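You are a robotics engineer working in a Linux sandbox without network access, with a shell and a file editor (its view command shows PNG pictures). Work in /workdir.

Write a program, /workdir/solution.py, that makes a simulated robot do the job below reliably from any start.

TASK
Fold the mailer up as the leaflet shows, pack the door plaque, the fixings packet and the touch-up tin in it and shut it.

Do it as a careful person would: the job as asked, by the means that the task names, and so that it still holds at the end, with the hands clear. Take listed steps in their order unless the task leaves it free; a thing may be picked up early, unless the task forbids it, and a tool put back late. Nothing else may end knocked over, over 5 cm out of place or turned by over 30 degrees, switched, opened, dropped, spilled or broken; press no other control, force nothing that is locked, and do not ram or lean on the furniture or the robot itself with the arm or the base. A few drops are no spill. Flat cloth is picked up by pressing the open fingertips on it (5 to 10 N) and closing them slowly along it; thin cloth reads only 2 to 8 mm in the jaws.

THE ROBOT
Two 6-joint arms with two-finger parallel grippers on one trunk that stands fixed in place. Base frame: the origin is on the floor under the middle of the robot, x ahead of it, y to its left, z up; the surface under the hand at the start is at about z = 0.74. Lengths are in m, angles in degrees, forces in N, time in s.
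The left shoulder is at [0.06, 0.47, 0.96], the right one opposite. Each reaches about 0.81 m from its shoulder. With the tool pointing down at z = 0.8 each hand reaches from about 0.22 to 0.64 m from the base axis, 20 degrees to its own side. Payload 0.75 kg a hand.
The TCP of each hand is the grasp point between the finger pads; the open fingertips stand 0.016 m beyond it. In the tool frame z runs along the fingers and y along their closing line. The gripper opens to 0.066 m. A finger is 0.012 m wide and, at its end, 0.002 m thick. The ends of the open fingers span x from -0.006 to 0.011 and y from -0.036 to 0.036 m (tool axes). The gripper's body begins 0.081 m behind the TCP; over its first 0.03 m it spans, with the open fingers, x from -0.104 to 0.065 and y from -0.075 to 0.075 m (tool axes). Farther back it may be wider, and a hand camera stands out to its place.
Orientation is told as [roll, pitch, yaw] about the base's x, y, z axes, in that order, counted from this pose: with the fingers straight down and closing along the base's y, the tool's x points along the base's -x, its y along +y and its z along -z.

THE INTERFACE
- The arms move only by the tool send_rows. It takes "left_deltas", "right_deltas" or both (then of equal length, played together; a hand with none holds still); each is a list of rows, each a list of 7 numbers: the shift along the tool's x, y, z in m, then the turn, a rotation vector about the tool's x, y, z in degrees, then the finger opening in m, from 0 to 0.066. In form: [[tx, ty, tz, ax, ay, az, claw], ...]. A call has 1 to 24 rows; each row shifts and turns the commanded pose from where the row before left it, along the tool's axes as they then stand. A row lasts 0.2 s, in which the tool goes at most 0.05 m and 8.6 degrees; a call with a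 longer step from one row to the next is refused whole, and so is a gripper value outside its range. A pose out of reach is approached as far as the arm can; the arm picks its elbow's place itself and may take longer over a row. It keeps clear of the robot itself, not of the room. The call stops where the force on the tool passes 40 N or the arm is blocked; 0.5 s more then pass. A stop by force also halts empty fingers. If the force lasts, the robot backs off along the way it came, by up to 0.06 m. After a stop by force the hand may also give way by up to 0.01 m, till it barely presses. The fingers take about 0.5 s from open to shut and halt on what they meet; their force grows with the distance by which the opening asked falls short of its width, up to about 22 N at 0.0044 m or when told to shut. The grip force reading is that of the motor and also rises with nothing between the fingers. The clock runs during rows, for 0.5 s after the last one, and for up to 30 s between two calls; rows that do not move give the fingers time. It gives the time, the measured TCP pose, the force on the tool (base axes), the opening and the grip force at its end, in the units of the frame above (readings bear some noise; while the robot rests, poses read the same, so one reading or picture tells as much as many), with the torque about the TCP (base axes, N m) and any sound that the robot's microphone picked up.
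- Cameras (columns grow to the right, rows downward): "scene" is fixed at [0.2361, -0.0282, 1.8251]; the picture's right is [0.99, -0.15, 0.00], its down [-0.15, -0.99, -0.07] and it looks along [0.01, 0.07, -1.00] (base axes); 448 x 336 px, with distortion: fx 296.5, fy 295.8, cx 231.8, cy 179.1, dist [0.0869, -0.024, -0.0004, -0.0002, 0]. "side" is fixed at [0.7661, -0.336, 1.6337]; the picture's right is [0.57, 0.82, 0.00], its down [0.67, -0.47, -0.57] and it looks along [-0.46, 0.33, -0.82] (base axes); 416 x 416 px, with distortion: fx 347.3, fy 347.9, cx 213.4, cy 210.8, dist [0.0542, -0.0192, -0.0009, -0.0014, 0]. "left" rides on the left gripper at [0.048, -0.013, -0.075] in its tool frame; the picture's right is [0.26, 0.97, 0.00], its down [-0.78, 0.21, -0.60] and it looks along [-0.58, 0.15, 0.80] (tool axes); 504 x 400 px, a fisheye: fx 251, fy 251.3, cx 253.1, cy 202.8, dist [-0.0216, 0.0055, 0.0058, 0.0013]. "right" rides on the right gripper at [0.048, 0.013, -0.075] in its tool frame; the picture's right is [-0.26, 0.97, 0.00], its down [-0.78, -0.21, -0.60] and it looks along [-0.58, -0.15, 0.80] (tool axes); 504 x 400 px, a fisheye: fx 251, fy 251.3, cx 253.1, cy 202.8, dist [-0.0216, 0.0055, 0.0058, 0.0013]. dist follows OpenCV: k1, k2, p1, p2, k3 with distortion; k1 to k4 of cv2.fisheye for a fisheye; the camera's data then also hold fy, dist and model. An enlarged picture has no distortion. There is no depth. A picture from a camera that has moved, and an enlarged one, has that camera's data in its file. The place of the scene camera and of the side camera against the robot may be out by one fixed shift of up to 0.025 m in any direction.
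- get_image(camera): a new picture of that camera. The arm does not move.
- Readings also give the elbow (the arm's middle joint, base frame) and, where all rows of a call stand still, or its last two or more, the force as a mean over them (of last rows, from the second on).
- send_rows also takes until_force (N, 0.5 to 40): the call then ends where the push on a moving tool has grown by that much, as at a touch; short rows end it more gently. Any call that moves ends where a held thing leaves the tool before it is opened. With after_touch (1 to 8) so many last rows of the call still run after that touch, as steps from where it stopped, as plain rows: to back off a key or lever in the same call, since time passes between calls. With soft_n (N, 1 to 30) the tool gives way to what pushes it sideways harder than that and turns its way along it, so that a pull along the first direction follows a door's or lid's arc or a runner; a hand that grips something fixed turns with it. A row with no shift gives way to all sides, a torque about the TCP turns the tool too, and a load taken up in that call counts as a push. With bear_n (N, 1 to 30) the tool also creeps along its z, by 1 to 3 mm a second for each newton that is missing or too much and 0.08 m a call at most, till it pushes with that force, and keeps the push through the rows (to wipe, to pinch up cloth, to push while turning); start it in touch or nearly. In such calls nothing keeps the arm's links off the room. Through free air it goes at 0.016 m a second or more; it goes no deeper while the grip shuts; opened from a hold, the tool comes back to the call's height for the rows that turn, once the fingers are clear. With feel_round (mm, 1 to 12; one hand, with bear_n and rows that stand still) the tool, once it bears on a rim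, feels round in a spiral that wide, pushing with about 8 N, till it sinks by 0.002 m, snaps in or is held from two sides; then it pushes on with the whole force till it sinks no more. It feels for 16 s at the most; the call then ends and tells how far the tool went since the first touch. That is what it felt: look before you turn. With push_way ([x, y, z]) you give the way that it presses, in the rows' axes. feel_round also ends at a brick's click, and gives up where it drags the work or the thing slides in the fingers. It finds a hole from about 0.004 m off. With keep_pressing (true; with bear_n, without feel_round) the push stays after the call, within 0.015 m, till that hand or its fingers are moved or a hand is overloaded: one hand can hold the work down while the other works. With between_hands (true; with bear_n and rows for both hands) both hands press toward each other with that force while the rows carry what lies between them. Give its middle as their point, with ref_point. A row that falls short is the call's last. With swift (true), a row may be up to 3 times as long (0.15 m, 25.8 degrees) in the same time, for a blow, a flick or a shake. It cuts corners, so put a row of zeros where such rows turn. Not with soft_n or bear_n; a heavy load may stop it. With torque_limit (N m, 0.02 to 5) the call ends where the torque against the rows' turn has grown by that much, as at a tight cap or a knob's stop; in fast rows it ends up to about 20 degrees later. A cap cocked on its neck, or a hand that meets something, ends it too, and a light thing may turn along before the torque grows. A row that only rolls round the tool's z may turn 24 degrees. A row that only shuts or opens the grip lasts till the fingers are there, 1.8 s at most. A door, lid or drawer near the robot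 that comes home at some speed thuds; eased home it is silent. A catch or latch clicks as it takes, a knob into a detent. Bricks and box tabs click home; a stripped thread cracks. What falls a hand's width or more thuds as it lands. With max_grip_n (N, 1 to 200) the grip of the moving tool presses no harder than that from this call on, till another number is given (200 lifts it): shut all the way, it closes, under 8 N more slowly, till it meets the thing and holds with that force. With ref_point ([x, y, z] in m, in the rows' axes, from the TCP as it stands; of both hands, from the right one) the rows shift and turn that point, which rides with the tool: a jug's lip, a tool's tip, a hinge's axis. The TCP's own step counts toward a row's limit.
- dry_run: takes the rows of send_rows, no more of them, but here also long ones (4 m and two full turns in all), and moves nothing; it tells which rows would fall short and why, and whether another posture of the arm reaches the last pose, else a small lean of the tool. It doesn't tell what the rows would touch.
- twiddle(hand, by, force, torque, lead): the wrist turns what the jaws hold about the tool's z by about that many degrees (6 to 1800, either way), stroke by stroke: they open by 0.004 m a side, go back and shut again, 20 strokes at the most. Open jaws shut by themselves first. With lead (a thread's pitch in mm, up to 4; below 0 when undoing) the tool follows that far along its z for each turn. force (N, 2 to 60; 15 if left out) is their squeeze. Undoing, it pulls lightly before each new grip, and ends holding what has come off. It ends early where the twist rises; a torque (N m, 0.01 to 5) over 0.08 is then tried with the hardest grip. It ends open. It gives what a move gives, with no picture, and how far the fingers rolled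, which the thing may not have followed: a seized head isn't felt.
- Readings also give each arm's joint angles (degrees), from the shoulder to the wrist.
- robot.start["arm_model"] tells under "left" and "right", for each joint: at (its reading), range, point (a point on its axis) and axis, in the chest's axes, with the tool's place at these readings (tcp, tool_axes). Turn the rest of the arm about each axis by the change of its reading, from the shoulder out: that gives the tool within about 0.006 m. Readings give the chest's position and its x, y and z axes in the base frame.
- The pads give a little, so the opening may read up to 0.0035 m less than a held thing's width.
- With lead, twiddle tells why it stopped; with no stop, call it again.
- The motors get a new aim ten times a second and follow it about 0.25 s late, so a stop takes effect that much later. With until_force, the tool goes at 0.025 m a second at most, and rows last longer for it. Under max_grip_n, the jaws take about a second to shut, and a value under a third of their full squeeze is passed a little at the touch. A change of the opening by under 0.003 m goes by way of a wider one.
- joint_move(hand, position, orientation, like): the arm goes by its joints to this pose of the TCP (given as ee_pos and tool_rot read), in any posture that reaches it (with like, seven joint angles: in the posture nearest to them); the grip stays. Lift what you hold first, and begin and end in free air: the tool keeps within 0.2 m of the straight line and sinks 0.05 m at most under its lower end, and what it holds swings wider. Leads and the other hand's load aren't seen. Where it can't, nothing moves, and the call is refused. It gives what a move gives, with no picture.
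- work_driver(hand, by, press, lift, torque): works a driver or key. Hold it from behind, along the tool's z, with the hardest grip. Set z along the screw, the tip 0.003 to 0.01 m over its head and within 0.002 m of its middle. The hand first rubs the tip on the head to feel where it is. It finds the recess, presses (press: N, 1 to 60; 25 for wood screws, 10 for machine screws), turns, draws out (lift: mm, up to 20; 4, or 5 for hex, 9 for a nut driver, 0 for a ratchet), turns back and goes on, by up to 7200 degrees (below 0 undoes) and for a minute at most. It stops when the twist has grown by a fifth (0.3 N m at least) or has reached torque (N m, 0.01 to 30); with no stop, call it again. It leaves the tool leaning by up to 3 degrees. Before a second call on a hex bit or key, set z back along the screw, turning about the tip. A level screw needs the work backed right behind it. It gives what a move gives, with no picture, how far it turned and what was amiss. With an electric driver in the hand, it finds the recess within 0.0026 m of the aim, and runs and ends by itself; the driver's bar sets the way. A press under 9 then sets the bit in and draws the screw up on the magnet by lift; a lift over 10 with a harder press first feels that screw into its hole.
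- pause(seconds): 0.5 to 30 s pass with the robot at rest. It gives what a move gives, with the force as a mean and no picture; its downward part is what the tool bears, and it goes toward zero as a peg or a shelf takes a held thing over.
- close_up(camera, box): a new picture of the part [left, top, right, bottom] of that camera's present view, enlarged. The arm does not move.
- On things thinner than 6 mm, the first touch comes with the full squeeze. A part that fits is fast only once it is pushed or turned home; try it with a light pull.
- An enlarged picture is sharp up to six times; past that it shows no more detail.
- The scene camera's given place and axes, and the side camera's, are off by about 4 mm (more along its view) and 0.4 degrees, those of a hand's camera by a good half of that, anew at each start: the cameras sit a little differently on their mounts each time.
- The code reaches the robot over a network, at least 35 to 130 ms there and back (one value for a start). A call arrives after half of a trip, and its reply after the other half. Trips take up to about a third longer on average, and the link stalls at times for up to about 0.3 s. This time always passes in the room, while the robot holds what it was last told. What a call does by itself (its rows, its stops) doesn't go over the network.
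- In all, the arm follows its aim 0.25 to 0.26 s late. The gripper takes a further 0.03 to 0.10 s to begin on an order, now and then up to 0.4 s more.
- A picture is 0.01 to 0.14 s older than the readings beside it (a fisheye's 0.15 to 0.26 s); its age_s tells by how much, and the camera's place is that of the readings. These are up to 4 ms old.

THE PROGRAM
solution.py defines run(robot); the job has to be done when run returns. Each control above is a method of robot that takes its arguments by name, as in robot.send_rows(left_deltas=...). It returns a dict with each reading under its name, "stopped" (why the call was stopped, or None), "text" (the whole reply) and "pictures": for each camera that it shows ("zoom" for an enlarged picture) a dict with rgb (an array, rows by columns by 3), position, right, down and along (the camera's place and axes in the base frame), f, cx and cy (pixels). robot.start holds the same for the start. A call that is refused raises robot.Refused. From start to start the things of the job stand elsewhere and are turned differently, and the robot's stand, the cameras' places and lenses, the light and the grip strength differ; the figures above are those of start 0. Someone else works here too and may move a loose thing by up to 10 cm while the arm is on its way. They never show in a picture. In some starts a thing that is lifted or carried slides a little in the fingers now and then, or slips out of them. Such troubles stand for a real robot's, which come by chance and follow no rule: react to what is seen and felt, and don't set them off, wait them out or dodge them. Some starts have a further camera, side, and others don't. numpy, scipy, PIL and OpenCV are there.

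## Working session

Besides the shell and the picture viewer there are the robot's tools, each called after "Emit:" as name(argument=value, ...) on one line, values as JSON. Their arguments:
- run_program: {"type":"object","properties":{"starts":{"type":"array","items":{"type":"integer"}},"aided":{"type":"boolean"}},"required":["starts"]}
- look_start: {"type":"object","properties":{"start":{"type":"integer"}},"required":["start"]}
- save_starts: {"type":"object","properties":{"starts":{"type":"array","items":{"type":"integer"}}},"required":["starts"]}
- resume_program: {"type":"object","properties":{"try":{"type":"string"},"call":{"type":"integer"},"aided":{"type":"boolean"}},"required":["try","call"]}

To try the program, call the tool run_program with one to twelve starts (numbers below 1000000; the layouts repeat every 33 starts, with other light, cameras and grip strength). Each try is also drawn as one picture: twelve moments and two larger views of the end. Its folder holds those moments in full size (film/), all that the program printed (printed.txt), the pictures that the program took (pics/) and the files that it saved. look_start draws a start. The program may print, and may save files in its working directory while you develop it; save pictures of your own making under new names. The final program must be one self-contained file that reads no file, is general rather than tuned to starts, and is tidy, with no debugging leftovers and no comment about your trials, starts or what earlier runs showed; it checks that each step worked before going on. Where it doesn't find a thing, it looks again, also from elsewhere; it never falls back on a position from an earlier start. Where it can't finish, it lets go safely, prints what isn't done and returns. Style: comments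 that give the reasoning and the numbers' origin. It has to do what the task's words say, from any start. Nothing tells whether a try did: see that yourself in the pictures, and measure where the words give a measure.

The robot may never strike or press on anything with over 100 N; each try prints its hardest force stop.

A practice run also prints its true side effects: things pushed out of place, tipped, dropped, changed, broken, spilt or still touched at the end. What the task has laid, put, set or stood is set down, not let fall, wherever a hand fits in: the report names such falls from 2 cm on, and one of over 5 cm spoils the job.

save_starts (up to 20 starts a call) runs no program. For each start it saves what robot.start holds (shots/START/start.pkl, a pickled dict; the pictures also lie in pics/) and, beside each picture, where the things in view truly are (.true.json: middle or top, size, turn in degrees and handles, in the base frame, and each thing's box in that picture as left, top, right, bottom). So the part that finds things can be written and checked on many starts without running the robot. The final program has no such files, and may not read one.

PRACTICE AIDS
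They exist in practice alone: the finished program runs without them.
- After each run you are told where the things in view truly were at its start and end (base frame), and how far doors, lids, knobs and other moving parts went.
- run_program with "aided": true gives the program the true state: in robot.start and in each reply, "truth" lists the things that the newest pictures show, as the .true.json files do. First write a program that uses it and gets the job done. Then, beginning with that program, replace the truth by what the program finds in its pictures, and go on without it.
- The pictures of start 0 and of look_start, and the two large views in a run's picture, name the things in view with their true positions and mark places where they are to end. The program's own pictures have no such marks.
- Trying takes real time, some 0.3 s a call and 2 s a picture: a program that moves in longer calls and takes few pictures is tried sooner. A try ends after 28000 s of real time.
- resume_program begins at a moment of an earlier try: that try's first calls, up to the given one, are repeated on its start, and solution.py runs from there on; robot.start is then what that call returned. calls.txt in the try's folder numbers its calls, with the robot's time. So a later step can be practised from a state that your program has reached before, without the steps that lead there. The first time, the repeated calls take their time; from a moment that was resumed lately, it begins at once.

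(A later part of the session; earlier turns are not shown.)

```bash
cd /workdir; ls; wc -l *.py tools/*; cat core.py
```

```text
__pycache__
cache
chk.py
core.py
dev.py
dry.py
har.py
lib0.py
pics
runs
shots
solution.py
stages.py
start0
tools
view
vis.py
vis2.py
  135 chk.py
  295 core.py
   86 dev.py
   34 dry.py
   83 har.py
   81 lib0.py
    3 solution.py
  264 stages.py
  110 vis.py
   58 vis2.py
   19 tools/calfit.py
   44 tools/errmodel.py
   25 tools/errmodel2.py
   46 tools/fingerfit.py
   17 tools/geo.py
   11 tools/mont.py
   21 tools/rect.py
    5 tools/sol.sh
   10 tools/stiff.py
   10 tools/stiff2.py
   15 tools/summ.py
   13 tools/top.py
 1385 total
import numpy as np
import cv2
from scipy.optimize import least_squares
from scipy.spatial.transform import Rotation

HANDS = ("left", "right")
TABLE = 0.74
R_DOWN = np.diag([-1.0, 1.0, -1.0])
TIP = np.array([0.003, 0.0, 0.0163])
MAX_OPEN = 0.066
JOINTS = [0, 1, 3, 4, 5, 6]
LAG = np.radians([[-0.15, -1.85, -0.3, -0.1, -0.3, -0.3], [0.15, 0.25, 0.65, 0.3, 0.1, 0.1]])


STIFFNESS = np.array([140, 170, 250, 70, 100, 30.0])


def rot(v):
    return cv2.Rodrigues(np.asarray(v, float))[0]


def rotvec(R):
    return Rotation.from_matrix(R).as_rotvec()


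def unit(v):
    v = np.asarray(v, float)
    return v / np.linalg.norm(v)


def frame(z, y):
    z = unit(z)
    y = unit(np.asarray(y, float) - z * np.dot(y, z))
    return np.stack([np.cross(y, z), y, z], 1)


def project(c, P):
    P = np.atleast_2d(P) - c["position"]
    x, y, z = P @ c["right"], P @ c["down"], P @ c["along"]
    if c.get("model") == "fisheye":
        r = np.hypot(x, y) + 1e-12
        th = np.minimum(np.arctan2(r, z), 1.5)
        k = c["dist"]
        d = th * (1 + k[0] * th**2 + k[1] * th**4 + k[2] * th**6 + k[3] * th**8)
        u, v = d * x / r, d * y / r
    else:
        z = np.maximum(z, 1e-3)
        u, v = x / z, y / z
        if c.get("model") == "radial":
            k1, k2, p1, p2, k3 = c["dist"]
            r2 = np.minimum(u * u + v * v, 1.5)
            s = 1 + k1 * r2 + k2 * r2**2 + k3 * r2**3
            u, v = (u * s + 2 * p1 * u * v + p2 * (r2 + 2 * u * u),
                    v * s + p1 * (r2 + 2 * v * v) + 2 * p2 * u * v)
    return np.stack([c["f"] * u + c["cx"], c.get("fy", c["f"]) * v + c["cy"]], 1)


def carried(c, R, t):
    """The camera after the rigid motion x -> R x + t."""
    d = dict(c, position=R @ c["position"] + t)
    for k in ("right", "down", "along"):
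        d[k] = R @ c[k]
    return d


def nudged(c, x, about):
    R = rot(x[:3])
    return carried(c, R, about - R @ about + x[3:])


class Arm:
    """th: 6 joint offsets, 3 base shift, 2 base tilt, 6 camera mount"""
    PRIOR = np.r_[[0.03, 0.02, 0.02, 0.07, 0.07, 0.05], [0.01] * 3, [0.002] * 2, [0.003] * 3, [0.0025] * 3]

    def __init__(self, name, start):
        m = start["arm_model"][name]
        self.name = name
        chest, axes = np.array(start["chest position"]), np.array(start["chest axes"]).T
        self.at = np.radians(m["at"])[JOINTS]
        self.limits = np.radians(m["range"])[JOINTS]
        self.axes = [axes @ unit(m["axis"][j]) for j in JOINTS]
        self.points = [chest + axes @ m["point"][j] for j in JOINTS]
        self.tcp = chest + axes @ m["tcp"]
        self.tool = Rotation.from_matrix(axes @ np.array(m["tool_axes"]).T).as_matrix()
        self.th = np.zeros(17)
        self.read(start)
        self.aim = self.pose_read
        self.goal_q = self.q.copy()
        self.side = np.zeros(6)
        self.push = np.zeros(3)
        self.bend = np.zeros(6)
        self.lag = LAG.copy()
        self.grip = min(self.opening, MAX_OPEN)

    def fk(self, q):
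        R, t, A, O = np.eye(3), np.zeros(3), [], []
        for a, o, d in zip(self.axes, self.points, q - self.at):
            a, o = R @ a, R @ o + t
            Q = rot(a * d)
            R, t = Q @ R, Q @ (t - o) + o
            A.append(a)
            O.append(o)
        p = R @ self.tcp + t
        return p, R @ self.tool, np.vstack([np.transpose(A), np.cross(A, p - np.array(O)).T])

    def true(self, q, th=None):
        th = self.th if th is None else th
        p, R, J = self.fk(q + th[:6])
        Q = rot([th[9], th[10], 0])
        return self.points[1] + Q @ (p - self.points[1]) + th[6:9], Q @ R, J

    def ik(self, p, R, q, model=None):
        for _ in range(40):
            p1, R1, J = (model or self.true)(q)
            e = np.r_[rotvec(R @ R1.T), p - p1]
            if np.abs(e).max() < 1e-5:
                return q
            dq = np.linalg.solve(J.T @ J + 1e-6 * np.eye(6), J.T @ e)
            q = q + dq * min(1, 0.3 / np.abs(dq).max())
        return None

    def posture(self, p, R):
        """The joint angles for a pose with the wrist bent the usual way, wherever the arm is now."""
        for lean in ([0, 0], [0.8, -0.5], [-0.8, -0.5]):
            q = self.ik(p, R, self.at + [0, 0.3, 0, *lean, 0])
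            if q is not None:
                if np.sin(q[4]) < 0:
                    q = q + [0, 0, 0, np.pi, -2 * q[4], np.pi]
                return (q + np.pi) % (2 * np.pi) - np.pi

    def read(self, r):
        n = self.name
        R = Rotation.from_euler("xyz", r[n + "_tool_rot"], degrees=True).as_matrix() @ R_DOWN
        self.pose_read = (np.array(r[n + "_ee_pos"]), R)
        q = np.radians(r[n + "_joint angles"])[JOINTS]
        fine = self.ik(*self.pose_read, q, self.fk)
        self.q = fine if fine is not None and np.abs(fine - q).max() < 0.01 else q
        self.opening = r[n + "_opening"]
        self.force = np.array(r[n + "_wrist_force"])

    @property
    def pose(self):
        return self.true(self.q)[:2]

    @property
    def goal(self):
        return self.true(self.goal_q)[:2]

    def in_tool(self, c):
        p, R = self.pose_read
        return carried(c, R.T, -R.T @ p)

    def camera(self, c_tool, q=None, th=None):
        th = self.th if th is None else th
        p, R, _ = self.true(self.q if q is None else q, th)
        return carried(nudged(c_tool, th[11:], c_tool["position"]), R, p)

    def row(self, q, grip, push):
        _, R, J = self.fk(q)
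        bend = J.T @ np.r_[np.cross(R @ TIP, push), push] / STIFFNESS
        self.side = np.clip(self.side + (q + bend - self.goal_q - self.bend) / np.radians(0.15), -1, 1)
        self.goal_q, self.grip, self.push, self.bend = q, grip, push, bend
        lag = self.lag[0] + (self.lag[1] - self.lag[0]) * (self.side + 1) / 2
        lag[1] *= np.hypot(*(self.aim[0] - self.points[1])[:2]) / 0.5
        p, R, _ = self.fk(q + bend + lag)
        p0, R0 = self.aim
        self.aim = (p, R)
        return [*map(float, R0.T @ (p - p0)), *map(float, np.degrees(rotvec(R0.T @ R))), float(grip)]

    def learn(self, joints, gain):
        for j in np.flatnonzero(joints & (np.abs(self.side) > 0.99)):
            k = int(self.side[j] > 0)
            self.lag[k, j] += gain * np.clip(self.goal_q[j] - self.q[j], -0.015, 0.015)
        self.lag = np.clip(self.lag, LAG - 0.025, LAG + 0.025)
        self.lag[1] = np.maximum(self.lag[1], self.lag[0] + 0.4 * (LAG[1] - LAG[0]))

    def resync(self):
        self.aim = self.pose_read
        self.goal_q = self.q.copy()
        self.side, self.push, self.bend = np.zeros(6), np.zeros(3), np.zeros(6)


class Trouble(Exception):
    pass


class Body:
    def __init__(self, robot):
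        self.robot = robot
        self.reply = robot.start
        self.arm = {h: Arm(h, robot.start) for h in HANDS}
        self.sounds = []

    def take(self, r):
        self.reply = r
        for a in self.arm.values():
            a.read(r)
        return r

    def jump(self, hand, p, R):
        a = self.arm[hand]
        q = a.ik(np.asarray(p, float), R, a.goal_q)
        p, R, _ = a.fk(q)
        rpy = Rotation.from_matrix(R @ R_DOWN).as_euler("xyz", degrees=True)
        like = np.insert(np.degrees(q), 2, 0)
        self.take(self.robot.joint_move(hand=hand, position=p.tolist(), orientation=rpy.tolist(), like=like.tolist()))
        a.aim, a.goal_q = (p, R), q
        a.side[:] = 0

    def move(self, step=0.025, turn=6.5, **ways):
        """ways: hand -> list of (p, R, opening); the hands pass their n-th waypoints together."""
        opts = {k: ways.pop(k) for k in list(ways) if k not in HANDS}
        ways = {h: w for h, w in ways.items() if w}
        state = {h: (*self.arm[h].goal, self.arm[h].grip, self.arm[h].push, self.arm[h].goal_q) for h in ways}
        plan = {h: [] for h in ways}
        for i in range(max(map(len, ways.values()))):
            legs, n = {}, 1
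            for h, w in ways.items():
                p, R, g, F, _ = state[h]
                p2, R2, g2, F2 = (*w[i], np.zeros(3))[:4] if i < len(w) and w[i] is not None else (p, R, g, F)
                legs[h] = (p2 - p, rotvec(R.T @ R2), g if g2 is None else g2, F2 - F)
                n = max(n, np.linalg.norm(legs[h][0]) / step, np.degrees(np.linalg.norm(legs[h][1])) / turn, np.linalg.norm(F2 - F) / 3)
            n = int(np.ceil(n - 1e-3))
            for h, (dp, dr, g, dF) in legs.items():
                p, R, _, F, q = state[h]
                a = self.arm[h]
                for k in range(1, n + 1):
                    q = a.ik(p + dp * k / n, R @ rot(dr * k / n), q)
                    if q is None or np.any(q < a.limits[:, 0]) or np.any(q > a.limits[:, 1]):
                        raise Trouble(f"the {h} hand cannot reach {np.round(p + dp * k / n, 3)} {q if q is None else np.degrees(q).round()}")
                    plan[h].append((q, g, F + dF * k / n))
                state[h] = (p + dp, R @ rot(dr), g, F + dF, q)
        return self.send(plan, **opts)

    def travel(self, **ways):
        """Like move, but evenly in the joints, so that the wrist unwinds on the way."""
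        plan = {h: [] for h in ways}
        now = {h: (self.arm[h].goal_q, self.arm[h].grip) for h in ways}
        for i in range(max(map(len, ways.values()))):
            to = dict(now)
            for h, w in ways.items():
                if i < len(w):
                    q, a = self.arm[h].posture(*w[i][:2]), self.arm[h]
                    if q is None or np.any(q < a.limits[:, 0]) or np.any(q > a.limits[:, 1]):
                        raise Trouble(f"the {h} hand cannot reach {np.round(w[i][0], 3)} {q if q is None else np.degrees(q).round()}")
                    to[h] = (q, now[h][1] if w[i][2] is None else w[i][2])
            n = 1 + int(max(np.max(np.degrees(np.abs(to[h][0] - now[h][0])) / [4, 4, 5, 8, 7, 8]) for h in ways))
            for h in ways:
                plan[h] += [(now[h][0] + (to[h][0] - now[h][0]) * (k + 1) / n, to[h][1], np.zeros(3)) for k in range(n)]
            now = to
        return self.send(plan)

    def send(self, plan, free=False, **opts):
        before = {h: self.arm[h].q for h in plan}
        rows = {h: [] for h in plan}
        for steps in zip(*plan.values()):
            new = [np.array(self.arm[h].row(*x)) for h, x in zip(plan, steps)]
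            n = int(1 + max(max(np.linalg.norm(d[:3]) / 0.048, np.linalg.norm(d[3:6]) / 8.4) for d in new))
            for h, d in zip(plan, new):
                rows[h] += [[*(d[:3] @ rot(np.radians(d[3:6]) * k / n) / n).tolist(), *(d[3:6] / n).tolist(), float(d[6])] for k in range(n)]
        for k in range(0, max(map(len, rows.values())), 24):
            r = self.take(self.robot.send_rows(**{h + "_deltas": rows[h][k:k + 24] for h in rows}, **opts))
            extra = [l for l in r["text"].split("\n") if not l.startswith(("time", "left_", "right_", "chest", "stops so far")) and "joints allow" not in l]
            stopped = r["stopped"] or "out of reach" in r["text"]
            if extra:
                print("   >>", r["time"], extra)
            if stopped:
                break
        if stopped:
            for a in self.arm.values():
                a.resync()
        elif free:
            for h in plan:
                a = self.arm[h]
                last = plan[h][-1][0] - (plan[h][-2][0] if len(plan[h]) > 1 else before[h])
                a.learn((np.abs(a.q - before[h]) > np.radians(0.3)) & (np.abs(last) > np.radians(0.1)), 0.4)
        return not stopped

    def error(self, hand):
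        a = self.arm[hand]
        return a.pose[0] - a.goal[0]

    def settle(self, *hands, tol=0.0008, tries=4):
        for _ in range(tries):
            todo = [h for h in hands if np.linalg.norm(self.error(h)) > tol]
            if not todo:
                return True
            for h in todo:
                a = self.arm[h]
                e = a.goal_q - a.q
                off = np.abs(e) > np.radians([0.05, 0.05, 0.08, 0.15, 0.12, 0.3])
                a.learn(off & (e * a.side > 0), 0.9)
                a.side = np.where(off, np.sign(e), a.side)
            self.send({h: [(self.arm[h].goal_q, self.arm[h].grip, self.arm[h].push)] * 2 for h in todo})
        return False
```

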